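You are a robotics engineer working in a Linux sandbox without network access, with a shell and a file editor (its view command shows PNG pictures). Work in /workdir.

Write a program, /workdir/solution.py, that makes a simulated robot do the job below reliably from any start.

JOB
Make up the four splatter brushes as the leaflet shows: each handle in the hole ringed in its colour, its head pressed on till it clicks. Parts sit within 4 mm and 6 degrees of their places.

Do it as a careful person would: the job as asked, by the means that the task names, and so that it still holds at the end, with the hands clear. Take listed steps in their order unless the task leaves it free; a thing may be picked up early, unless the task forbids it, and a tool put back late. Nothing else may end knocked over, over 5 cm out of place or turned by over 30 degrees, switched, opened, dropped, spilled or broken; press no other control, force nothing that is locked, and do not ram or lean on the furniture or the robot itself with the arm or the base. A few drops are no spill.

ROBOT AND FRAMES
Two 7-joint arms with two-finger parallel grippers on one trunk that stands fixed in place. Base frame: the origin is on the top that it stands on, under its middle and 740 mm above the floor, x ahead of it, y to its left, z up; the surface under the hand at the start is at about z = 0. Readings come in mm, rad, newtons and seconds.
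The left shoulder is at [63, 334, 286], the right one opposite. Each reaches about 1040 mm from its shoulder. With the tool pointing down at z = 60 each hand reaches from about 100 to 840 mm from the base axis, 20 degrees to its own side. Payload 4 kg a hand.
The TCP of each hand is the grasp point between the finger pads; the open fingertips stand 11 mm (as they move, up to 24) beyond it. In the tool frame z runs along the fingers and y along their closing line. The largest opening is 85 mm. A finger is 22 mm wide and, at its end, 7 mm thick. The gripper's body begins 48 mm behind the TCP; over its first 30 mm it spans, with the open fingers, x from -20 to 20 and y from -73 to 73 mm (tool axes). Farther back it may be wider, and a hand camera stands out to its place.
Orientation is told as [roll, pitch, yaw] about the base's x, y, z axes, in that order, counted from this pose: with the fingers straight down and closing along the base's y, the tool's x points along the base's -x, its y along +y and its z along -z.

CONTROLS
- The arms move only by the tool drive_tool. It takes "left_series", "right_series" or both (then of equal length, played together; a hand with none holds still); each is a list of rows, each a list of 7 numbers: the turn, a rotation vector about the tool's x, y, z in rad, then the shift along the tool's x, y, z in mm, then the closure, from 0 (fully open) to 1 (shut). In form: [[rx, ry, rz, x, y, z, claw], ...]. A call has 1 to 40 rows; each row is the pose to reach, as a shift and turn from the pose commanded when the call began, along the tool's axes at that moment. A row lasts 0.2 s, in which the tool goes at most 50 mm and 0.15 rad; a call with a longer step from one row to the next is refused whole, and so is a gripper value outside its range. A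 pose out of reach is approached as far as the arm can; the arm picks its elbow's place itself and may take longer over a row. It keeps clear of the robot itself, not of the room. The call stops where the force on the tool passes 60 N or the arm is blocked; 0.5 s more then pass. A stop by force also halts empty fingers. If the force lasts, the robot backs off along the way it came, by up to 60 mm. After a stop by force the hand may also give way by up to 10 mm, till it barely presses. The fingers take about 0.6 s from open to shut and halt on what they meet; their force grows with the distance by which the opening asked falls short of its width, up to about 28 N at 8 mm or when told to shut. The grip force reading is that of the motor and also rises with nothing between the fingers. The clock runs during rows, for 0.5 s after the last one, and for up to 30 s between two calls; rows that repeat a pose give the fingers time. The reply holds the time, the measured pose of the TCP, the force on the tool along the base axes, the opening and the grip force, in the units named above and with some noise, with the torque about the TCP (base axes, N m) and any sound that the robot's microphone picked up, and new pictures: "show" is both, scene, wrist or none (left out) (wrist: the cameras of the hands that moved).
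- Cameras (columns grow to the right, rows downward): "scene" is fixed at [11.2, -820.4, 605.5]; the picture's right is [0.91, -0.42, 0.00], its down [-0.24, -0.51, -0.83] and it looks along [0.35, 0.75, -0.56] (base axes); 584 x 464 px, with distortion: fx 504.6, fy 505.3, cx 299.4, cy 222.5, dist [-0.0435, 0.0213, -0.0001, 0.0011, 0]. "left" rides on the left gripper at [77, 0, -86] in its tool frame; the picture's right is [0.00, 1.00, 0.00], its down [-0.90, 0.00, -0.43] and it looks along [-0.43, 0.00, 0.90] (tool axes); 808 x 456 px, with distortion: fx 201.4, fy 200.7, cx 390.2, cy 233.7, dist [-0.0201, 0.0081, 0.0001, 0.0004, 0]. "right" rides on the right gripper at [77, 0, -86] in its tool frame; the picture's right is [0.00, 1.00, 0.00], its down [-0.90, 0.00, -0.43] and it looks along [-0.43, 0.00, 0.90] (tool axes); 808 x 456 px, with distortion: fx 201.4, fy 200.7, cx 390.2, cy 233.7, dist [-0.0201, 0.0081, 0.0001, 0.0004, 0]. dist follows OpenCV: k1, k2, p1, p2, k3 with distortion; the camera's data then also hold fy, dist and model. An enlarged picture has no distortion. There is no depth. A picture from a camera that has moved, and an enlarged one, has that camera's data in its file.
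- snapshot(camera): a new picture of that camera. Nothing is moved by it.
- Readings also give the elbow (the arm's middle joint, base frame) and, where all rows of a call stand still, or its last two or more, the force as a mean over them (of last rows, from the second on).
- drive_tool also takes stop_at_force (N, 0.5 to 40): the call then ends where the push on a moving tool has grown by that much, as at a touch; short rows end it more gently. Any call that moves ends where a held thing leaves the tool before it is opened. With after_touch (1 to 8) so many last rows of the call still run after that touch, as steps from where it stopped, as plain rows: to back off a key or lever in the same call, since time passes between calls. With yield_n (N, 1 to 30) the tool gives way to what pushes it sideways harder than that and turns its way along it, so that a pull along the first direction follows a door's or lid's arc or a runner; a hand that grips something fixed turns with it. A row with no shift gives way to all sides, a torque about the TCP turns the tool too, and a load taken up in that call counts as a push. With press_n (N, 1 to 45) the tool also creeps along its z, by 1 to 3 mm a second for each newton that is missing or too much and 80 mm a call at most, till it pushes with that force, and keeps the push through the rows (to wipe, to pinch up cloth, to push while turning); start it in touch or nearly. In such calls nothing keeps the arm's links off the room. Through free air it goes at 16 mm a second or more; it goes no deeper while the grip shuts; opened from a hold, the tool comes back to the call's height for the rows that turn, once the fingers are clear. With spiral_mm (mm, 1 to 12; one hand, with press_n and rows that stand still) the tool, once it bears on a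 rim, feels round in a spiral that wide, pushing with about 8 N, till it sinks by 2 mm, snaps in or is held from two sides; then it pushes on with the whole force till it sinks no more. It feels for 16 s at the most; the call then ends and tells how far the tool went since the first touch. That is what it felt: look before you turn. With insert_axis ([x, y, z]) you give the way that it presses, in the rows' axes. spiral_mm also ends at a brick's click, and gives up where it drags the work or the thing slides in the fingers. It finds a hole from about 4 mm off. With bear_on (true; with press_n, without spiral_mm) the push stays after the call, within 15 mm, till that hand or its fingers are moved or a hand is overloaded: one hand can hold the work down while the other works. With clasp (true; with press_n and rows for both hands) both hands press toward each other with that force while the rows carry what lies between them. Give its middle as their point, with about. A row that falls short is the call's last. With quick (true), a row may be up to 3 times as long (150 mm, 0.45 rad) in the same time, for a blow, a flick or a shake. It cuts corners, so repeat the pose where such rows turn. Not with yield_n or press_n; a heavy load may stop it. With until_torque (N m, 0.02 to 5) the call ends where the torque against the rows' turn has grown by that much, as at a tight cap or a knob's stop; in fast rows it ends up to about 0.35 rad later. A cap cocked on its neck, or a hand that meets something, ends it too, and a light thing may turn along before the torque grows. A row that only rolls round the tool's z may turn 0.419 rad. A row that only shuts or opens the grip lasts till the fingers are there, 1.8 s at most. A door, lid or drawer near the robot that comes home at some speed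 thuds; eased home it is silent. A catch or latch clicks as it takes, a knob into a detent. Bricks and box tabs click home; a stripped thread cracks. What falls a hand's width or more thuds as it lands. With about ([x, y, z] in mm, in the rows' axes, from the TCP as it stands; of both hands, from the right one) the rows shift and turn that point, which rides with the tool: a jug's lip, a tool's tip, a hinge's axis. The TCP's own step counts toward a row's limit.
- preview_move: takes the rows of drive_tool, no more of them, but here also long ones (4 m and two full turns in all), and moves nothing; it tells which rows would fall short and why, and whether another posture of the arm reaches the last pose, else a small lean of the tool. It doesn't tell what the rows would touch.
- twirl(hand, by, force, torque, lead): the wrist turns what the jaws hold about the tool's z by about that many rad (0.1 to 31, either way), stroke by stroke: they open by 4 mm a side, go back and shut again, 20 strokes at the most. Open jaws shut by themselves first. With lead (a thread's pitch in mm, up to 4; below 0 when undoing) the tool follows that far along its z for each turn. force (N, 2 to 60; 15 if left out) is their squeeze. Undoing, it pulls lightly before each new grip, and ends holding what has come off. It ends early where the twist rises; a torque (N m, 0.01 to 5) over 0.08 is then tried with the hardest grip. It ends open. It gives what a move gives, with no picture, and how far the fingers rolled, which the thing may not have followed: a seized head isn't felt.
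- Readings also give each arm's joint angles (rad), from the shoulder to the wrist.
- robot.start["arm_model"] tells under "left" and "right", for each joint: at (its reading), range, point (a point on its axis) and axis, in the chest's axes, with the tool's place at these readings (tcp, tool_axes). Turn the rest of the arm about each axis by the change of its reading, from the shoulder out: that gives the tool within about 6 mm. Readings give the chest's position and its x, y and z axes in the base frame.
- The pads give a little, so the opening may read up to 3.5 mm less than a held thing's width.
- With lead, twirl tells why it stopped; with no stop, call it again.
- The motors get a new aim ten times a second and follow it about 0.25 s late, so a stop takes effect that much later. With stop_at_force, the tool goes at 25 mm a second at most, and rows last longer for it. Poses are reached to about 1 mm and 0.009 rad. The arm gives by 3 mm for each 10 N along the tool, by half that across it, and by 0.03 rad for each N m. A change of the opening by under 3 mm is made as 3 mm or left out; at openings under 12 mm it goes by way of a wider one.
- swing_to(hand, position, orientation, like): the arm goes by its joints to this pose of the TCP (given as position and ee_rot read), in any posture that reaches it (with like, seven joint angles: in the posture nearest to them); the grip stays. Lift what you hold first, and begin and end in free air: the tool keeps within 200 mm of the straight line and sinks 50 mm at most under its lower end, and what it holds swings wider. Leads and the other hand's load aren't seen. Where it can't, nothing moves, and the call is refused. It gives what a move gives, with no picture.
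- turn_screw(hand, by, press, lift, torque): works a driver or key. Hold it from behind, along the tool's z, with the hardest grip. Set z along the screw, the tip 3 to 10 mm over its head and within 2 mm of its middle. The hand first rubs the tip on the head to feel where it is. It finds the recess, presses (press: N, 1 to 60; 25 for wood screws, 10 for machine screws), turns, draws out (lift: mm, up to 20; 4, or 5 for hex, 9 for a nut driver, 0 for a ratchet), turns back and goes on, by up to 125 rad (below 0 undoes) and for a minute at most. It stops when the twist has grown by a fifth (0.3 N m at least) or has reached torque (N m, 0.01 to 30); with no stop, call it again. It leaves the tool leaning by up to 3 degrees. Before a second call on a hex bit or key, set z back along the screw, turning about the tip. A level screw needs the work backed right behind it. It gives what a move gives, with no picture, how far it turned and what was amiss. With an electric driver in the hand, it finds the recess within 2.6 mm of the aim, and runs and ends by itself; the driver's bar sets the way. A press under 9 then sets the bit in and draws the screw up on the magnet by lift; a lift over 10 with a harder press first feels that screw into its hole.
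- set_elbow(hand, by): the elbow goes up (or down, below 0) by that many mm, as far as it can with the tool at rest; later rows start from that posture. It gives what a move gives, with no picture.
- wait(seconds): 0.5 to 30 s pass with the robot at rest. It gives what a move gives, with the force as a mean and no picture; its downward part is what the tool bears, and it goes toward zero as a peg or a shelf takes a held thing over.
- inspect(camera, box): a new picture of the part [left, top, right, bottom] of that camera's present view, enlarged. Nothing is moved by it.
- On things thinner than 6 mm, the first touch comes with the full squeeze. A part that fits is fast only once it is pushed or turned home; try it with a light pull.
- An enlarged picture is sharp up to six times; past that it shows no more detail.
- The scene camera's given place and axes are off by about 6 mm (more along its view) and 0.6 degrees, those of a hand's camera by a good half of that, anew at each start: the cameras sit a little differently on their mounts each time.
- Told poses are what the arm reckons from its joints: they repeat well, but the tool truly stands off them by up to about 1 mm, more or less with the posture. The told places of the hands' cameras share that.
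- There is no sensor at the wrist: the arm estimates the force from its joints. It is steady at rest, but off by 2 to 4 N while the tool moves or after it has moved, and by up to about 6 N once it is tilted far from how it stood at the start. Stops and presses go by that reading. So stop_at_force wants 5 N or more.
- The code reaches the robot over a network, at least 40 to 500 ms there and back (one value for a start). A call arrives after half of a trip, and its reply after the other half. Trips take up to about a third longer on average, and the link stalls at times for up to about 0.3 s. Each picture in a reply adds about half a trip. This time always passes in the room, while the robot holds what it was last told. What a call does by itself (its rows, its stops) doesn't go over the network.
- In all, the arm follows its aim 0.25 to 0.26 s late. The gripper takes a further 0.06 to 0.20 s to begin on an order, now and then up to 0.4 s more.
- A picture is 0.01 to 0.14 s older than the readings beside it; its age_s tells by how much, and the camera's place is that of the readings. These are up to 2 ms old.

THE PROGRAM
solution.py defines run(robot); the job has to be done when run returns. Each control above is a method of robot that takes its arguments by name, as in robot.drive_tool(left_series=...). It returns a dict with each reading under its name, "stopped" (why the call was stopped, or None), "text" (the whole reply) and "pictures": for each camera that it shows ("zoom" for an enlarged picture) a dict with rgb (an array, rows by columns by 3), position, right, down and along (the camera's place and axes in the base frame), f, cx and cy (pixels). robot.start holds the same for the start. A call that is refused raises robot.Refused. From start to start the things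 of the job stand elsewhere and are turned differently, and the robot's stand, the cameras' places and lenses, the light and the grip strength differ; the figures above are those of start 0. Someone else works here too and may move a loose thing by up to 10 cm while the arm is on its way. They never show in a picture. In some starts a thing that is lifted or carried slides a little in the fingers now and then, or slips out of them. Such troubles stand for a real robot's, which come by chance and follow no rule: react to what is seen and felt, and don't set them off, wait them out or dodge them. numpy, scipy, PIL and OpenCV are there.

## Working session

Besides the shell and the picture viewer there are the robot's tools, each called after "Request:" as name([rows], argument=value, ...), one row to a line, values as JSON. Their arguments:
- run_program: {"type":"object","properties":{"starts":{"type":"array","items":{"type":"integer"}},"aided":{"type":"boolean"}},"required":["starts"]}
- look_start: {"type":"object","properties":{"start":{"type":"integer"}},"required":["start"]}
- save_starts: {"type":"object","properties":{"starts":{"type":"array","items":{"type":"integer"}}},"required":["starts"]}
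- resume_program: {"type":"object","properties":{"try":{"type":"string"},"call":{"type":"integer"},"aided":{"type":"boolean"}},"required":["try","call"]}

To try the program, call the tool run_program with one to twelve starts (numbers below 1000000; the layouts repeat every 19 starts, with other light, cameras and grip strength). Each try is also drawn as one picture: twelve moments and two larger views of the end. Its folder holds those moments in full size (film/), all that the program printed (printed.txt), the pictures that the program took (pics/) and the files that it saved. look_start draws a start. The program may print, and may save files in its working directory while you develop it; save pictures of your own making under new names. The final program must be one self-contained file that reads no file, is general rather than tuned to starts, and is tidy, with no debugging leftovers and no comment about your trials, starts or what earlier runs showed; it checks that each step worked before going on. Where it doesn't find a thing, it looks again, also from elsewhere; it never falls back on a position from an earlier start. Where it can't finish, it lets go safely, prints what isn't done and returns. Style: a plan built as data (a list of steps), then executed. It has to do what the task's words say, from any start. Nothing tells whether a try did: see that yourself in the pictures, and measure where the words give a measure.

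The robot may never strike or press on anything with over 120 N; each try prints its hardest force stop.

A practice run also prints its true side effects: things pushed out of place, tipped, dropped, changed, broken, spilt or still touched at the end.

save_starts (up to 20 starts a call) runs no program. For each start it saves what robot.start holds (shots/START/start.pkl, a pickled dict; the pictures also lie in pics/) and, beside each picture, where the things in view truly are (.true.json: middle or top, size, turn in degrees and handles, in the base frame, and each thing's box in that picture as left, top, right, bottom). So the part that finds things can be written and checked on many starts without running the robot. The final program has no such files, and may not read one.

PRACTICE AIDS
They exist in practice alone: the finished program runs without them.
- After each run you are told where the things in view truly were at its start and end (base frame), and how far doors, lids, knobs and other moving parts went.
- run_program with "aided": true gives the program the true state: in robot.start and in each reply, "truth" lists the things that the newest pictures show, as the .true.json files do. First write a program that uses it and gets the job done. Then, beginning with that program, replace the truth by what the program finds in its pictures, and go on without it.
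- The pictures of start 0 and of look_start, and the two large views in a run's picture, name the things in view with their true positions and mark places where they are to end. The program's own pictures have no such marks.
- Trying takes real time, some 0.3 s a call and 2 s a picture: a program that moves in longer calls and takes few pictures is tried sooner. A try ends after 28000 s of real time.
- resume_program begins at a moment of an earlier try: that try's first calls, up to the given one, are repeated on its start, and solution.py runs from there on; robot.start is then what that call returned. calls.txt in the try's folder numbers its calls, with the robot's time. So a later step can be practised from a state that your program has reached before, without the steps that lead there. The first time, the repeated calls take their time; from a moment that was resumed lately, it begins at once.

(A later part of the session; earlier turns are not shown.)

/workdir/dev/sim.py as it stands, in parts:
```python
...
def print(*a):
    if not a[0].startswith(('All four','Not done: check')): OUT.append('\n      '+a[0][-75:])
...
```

```bash
cd /workdir && md5sum solution.py old/final_v3.py && ls runs/071_start421 && cat runs/071_start421/printed.txt && cat > /tmp/chk.py <<'E'
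import numpy as np
# stand(x,y,yaw), handles red/blue/black/yellow (x,y,z), heads flat/stencil/fan/round (x,y,z,yaw), as reported by run 071
R={412:((300,-151,29),[(221,-195,74),(273,-166,74),(326,-137,74),(378,-107,74)],[(221,-195,143,-151),(274,-166,141,0),(326,-137,143,29),(379,-108,145,0)]),
413:((301,-20,-115),[(338,62,74),(313,7,74),(288,-47,74),(263,-102,74)],[(338,62,143,-115),(313,7,141,0),(288,-47,143,-115),(263,-102,145,0)]),
414:((292,42,-146),[(366,93,74),(316,59,74),(267,26,74),(217,-8,74)],[(366,92,143,-146),(316,59,141,0),(266,26,143,34),(217,-8,145,0)]),
415:((405,-55,-45),[(341,8,74),(384,-34,74),(427,-76,74),(469,-119,74)],[(341,8,143,-45),(384,-34,141,0),(427,-76,143,-45),(469,-119,145,0)]),
416:((382,-104,-98),[(395,-15,74),(386,-75,74),(378,-134,74),(369,-194,74)],[(395,-15,143,82),(386,-75,141,0),(378,-134,143,-98),(369,-194,145,0)]),
417:((337,-56,45),[(273,-120,74),(316,-78,74),(359,-35,74),(401,7,74)],[(273,-120,143,-136),(316,-78,141,0),(358,-35,143,45),(401,7,145,0)]),
418:((359,-95,77),[(339,-182,74),(353,-124,74),(366,-65,74),(380,-7,74)],[(339,-182,143,-103),(353,-124,141,0),(366,-66,143,77),(379,-7,145,0)]),
419:((200,101,126),[(252,28,74),(217,77,74),(182,126,74),(147,174,74)],[(252,28,143,125),(217,77,141,0),(182,126,143,126),(147,174,145,0)]),
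420:((296,37,162),[(381,9,74),(324,28,74),(267,47,74),(211,66,74)],[(382,9,143,161),(324,28,141,0),(267,47,143,162),(211,65,145,0)]),
421:((302,89,-144),[(375,142,74),(326,107,74),(278,72,74),(229,37,74)],[(375,142,143,-144),(326,107,141,0),(278,72,143,35),(229,37,145,0)]),
422:((387,33,39),[(317,-24,74),(364,14,74),(411,52,74),(458,89,74)],[(317,-24,143,-142),(363,14,141,0),(411,52,143,-142),(457,89,145,0)]),
423:((227,22,26),[(146,-17,74),(201,9,74),(254,35,74),(308,61,74)],[(146,-17,144,25),(200,9,141,0),(254,35,143,26),(308,61,145,0)])}
for s,(st,H,K) in R.items():
    a=np.radians(st[2]); holes=np.array(st[:2])+np.outer([-90,-30,30,90],[np.cos(a),np.sin(a)])
    H,K=np.array(H,float),np.array(K,float)
    print(s,'handle off %.1f head off %.1f blade turn %.0f'%(np.linalg.norm(H[:,:2]-holes,axis=1).max(),np.linalg.norm(K[:,:2]-holes,axis=1).max(),np.abs((K[[0,2],3]-st[2]+90)%180-90).max()),'z',H[:,2],K[:,2])
E
python /tmp/chk.py; python - <<'E'
from PIL import Image
im=Image.new('RGB',(4*503,3*400))
for k,s in enumerate(range(412,424)):
    f=Image.open(f'/workdir/runs/071_start{s}/film.png').convert('RGB')
    im.paste(f.crop((68,600,571,1000)),(k%4*503,k//4*400))
im.save('/workdir/view/ends071.png')
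E
```

```text
2ea2ed60006277ce78a90fe8f19b1168  solution.py
2ea2ed60006277ce78a90fe8f19b1168  old/final_v3.py
calls.txt
film
film.png
pics
printed.txt
solution.py
Trouble while trying to press the flat head onto the red handle: the right hand was stopped: stopped in row 6 (right hand): the force on the tool changed by as much as was asked; the commanded pose now lies on the row's line, as far along as the tool got
Trouble while trying to press the round head onto the yellow handle: the swing was stopped: stopped (right hand): the held thing left the tool; the commanded pose is now the measured one
All four brushes are made up.
412 handle off 0.9 head off 0.7 blade turn 0 z [74. 74. 74. 74.] [143. 141. 143. 145.]
413 handle off 1.1 head off 1.1 blade turn 0 z [74. 74. 74. 74.] [143. 141. 143. 145.]
414 handle off 0.9 head off 1.4 blade turn 0 z [74. 74. 74. 74.] [143. 141. 143. 145.]
415 handle off 0.8 head off 0.8 blade turn 0 z [74. 74. 74. 74.] [143. 141. 143. 145.]
416 handle off 1.0 head off 1.0 blade turn 0 z [74. 74. 74. 74.] [143. 141. 143. 145.]
417 handle off 0.8 head off 0.8 blade turn 1 z [74. 74. 74. 74.] [143. 141. 143. 145.]
418 handle off 0.8 head off 0.8 blade turn 0 z [74. 74. 74. 74.] [143. 141. 143. 145.]
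419 handle off 0.9 head off 0.9 blade turn 1 z [74. 74. 74. 74.] [143. 141. 143. 145.]
420 handle off 1.3 head off 0.9 blade turn 1 z [74. 74. 74. 74.] [143. 141. 143. 145.]
421 handle off 0.9 head off 0.9 blade turn 1 z [74. 74. 74. 74.] [143. 141. 143. 145.]
422 handle off 1.2 head off 0.7 blade turn 1 z [74. 74. 74. 74.] [143. 141. 143. 145.]
423 handle off 1.0 head off 0.5 blade turn 1 z [74. 74. 74. 74.] [144. 141. 143. 145.]
```

View /workdir/view/ends071.png

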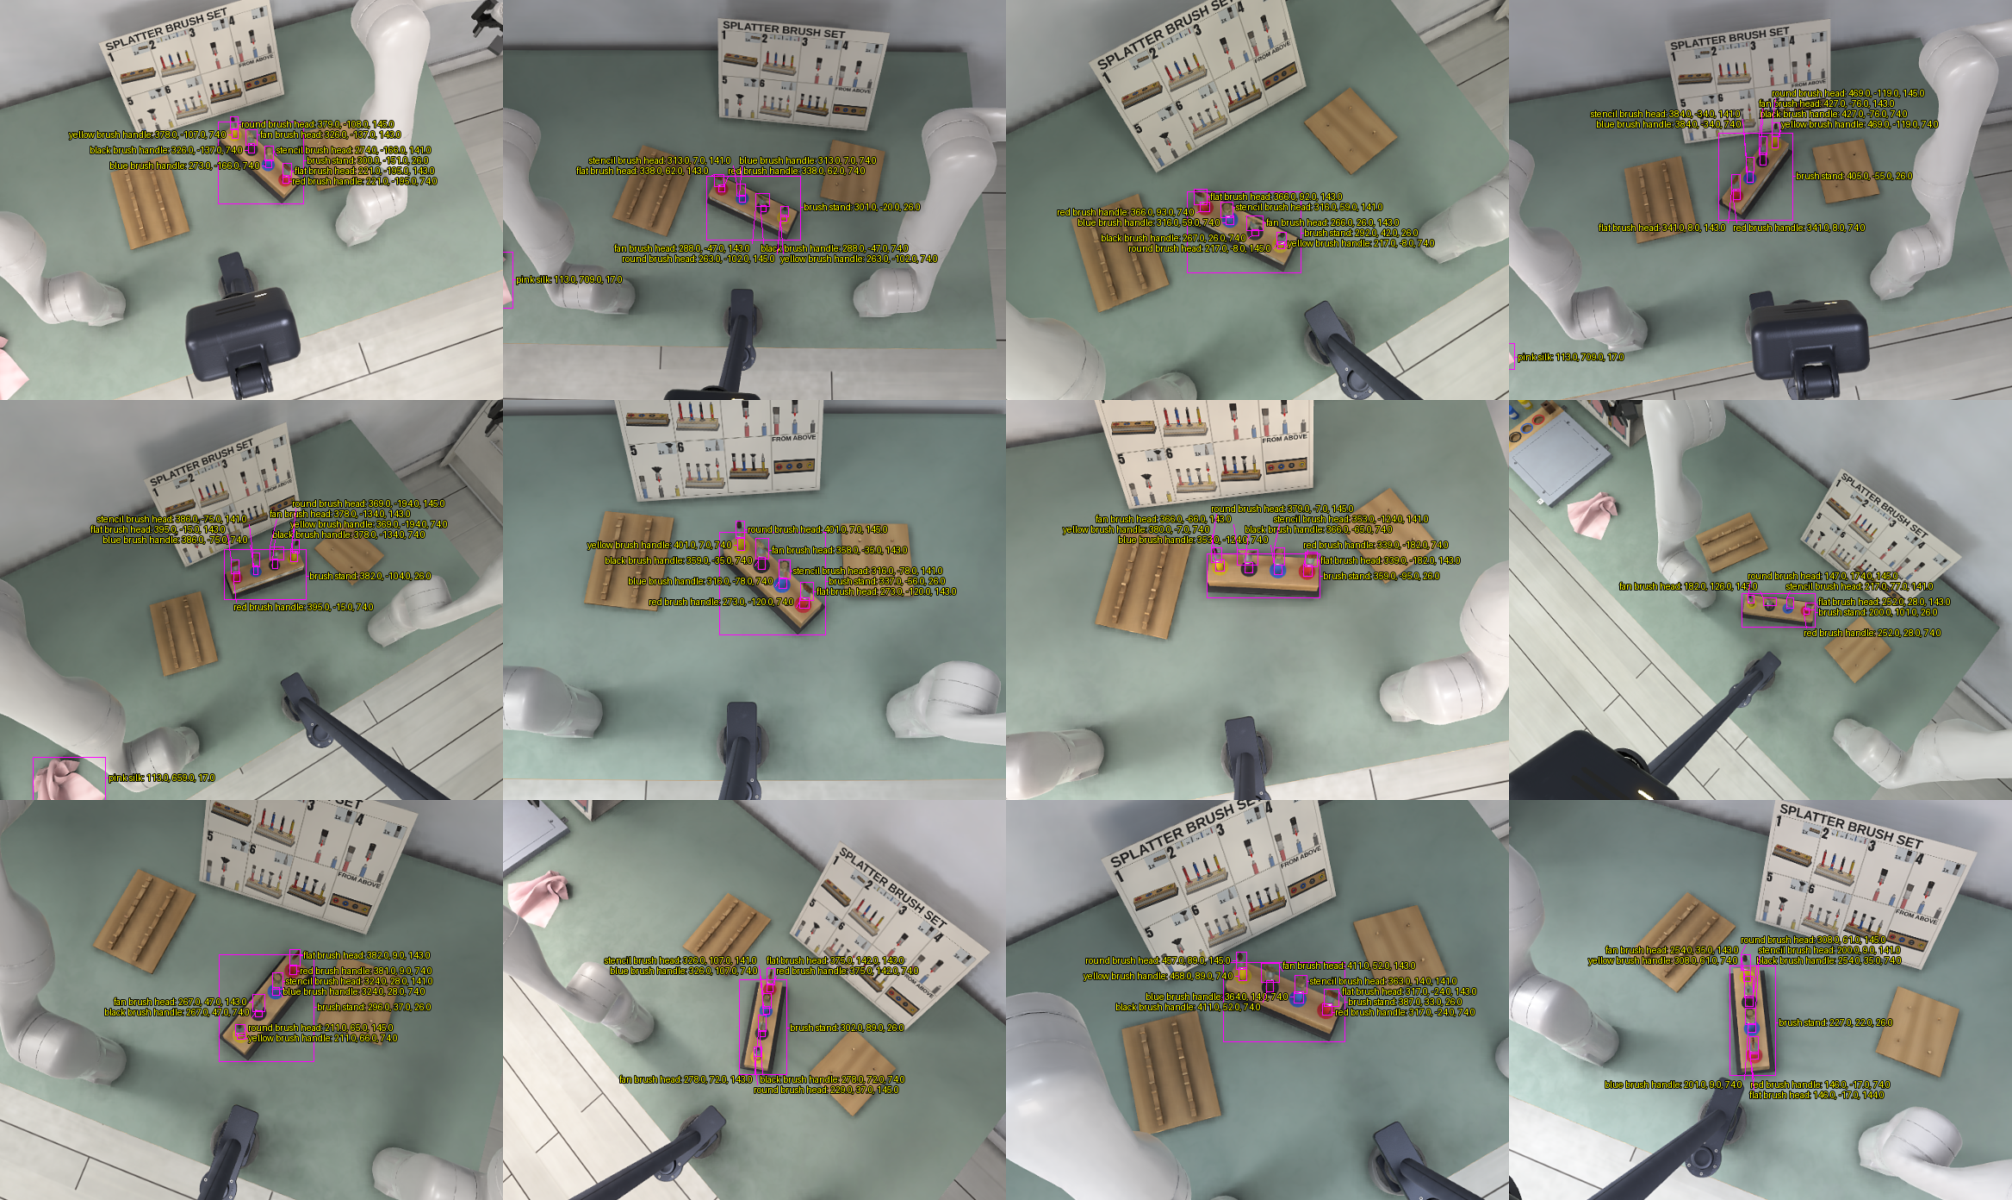

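View /workdir/runs/071_start421/film.png

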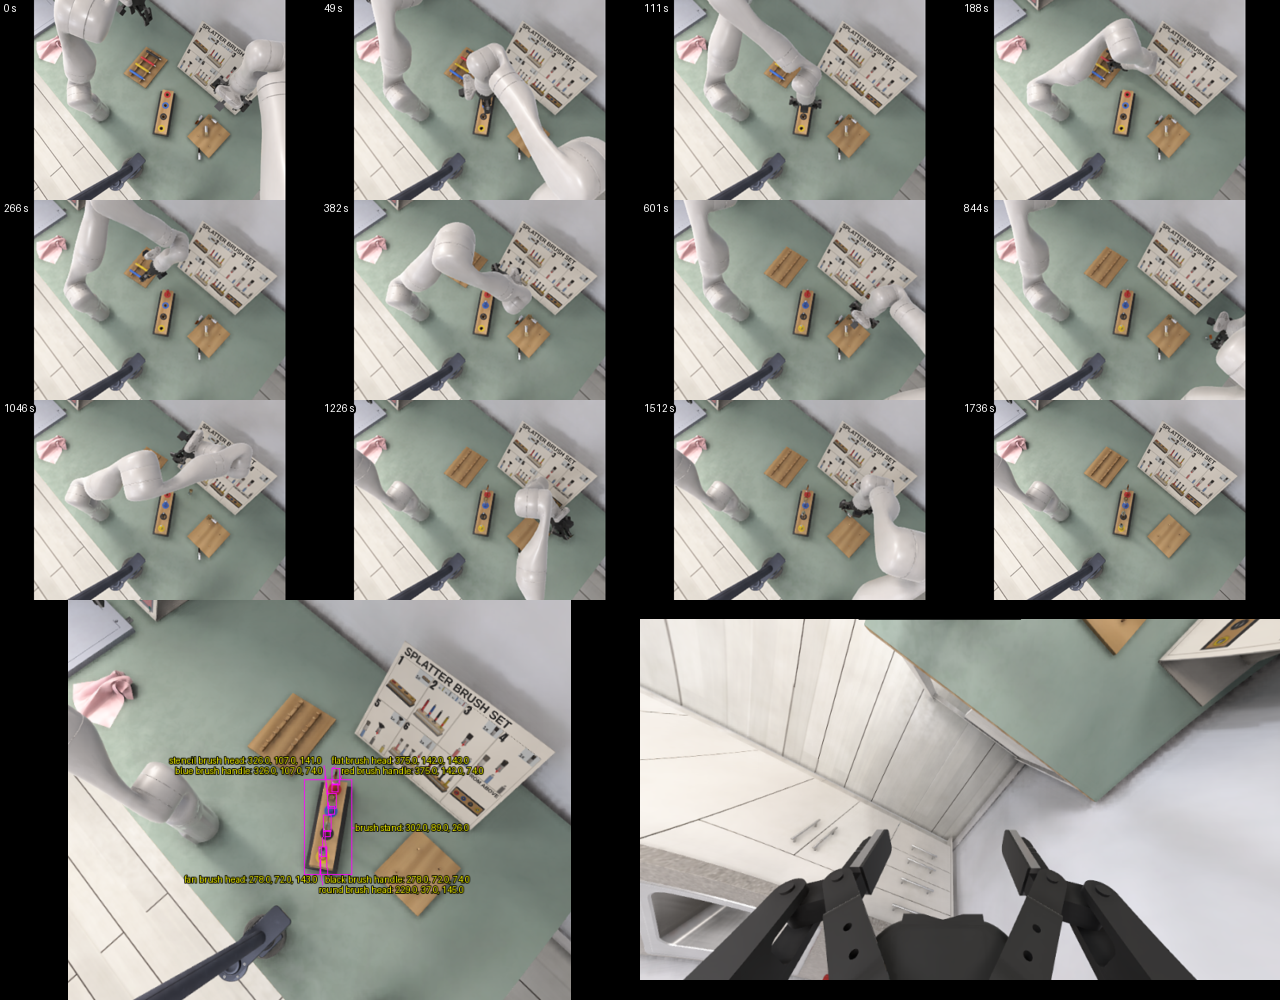

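```bash
cd /workdir && cmp solution.py runs/071_start423/solution.py && echo same; grep -n "#" solution.py | grep -v -- "-------" | cut -c1-150; grep -n -i -E "truth|pickle|open\(|dbg|\btrial|/workdir" solution.py; cat runs/071_start4*/printed.txt | grep -c -E "left the tool|slipped out"; grep -l -E "left the tool|slipped out" runs/071_start4*/printed.txt | wc -l
```

```text
same
256:# A handle's ends are listed thrice, so that they weigh against its long sides in a fit.
271:    # A leaning card on a flat base, propped in the middle and open at the sides.
276:# The rim of the stand's foot, which could be taken for the black handle.
647:# The arms keep to one family of postures: the elbow out in front and the wrist bent.
1148:# A slanting hold lets the hand take a lying part and turn it upright.
1153:# Any hold will do to move a part out of a tight corner, even one by its ends where no finger fits behind it.
1158:# Just above a ferrule's taper the pads cannot slide down under a push, and they set a blade square.
1188:# Sets of places to look from; y counts towards the looking arm's own side.
1310:    if name == "stencil":  # Its hair is cut flat, so it can stand on it.
1313:    # A standing ferrule mirrors the mat, so less of its outline shows, and the roots of its hair are hidden.
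1520:        # Seen end on, a part has so few edges that it fits too easily.
1658:    # A swivel towards the camera hardly shows in a picture, so the later tries allow for one each way.
1749:# Each move brings its step nearer to its goal, and returns True only once the goal is seen to hold.
14
7
```

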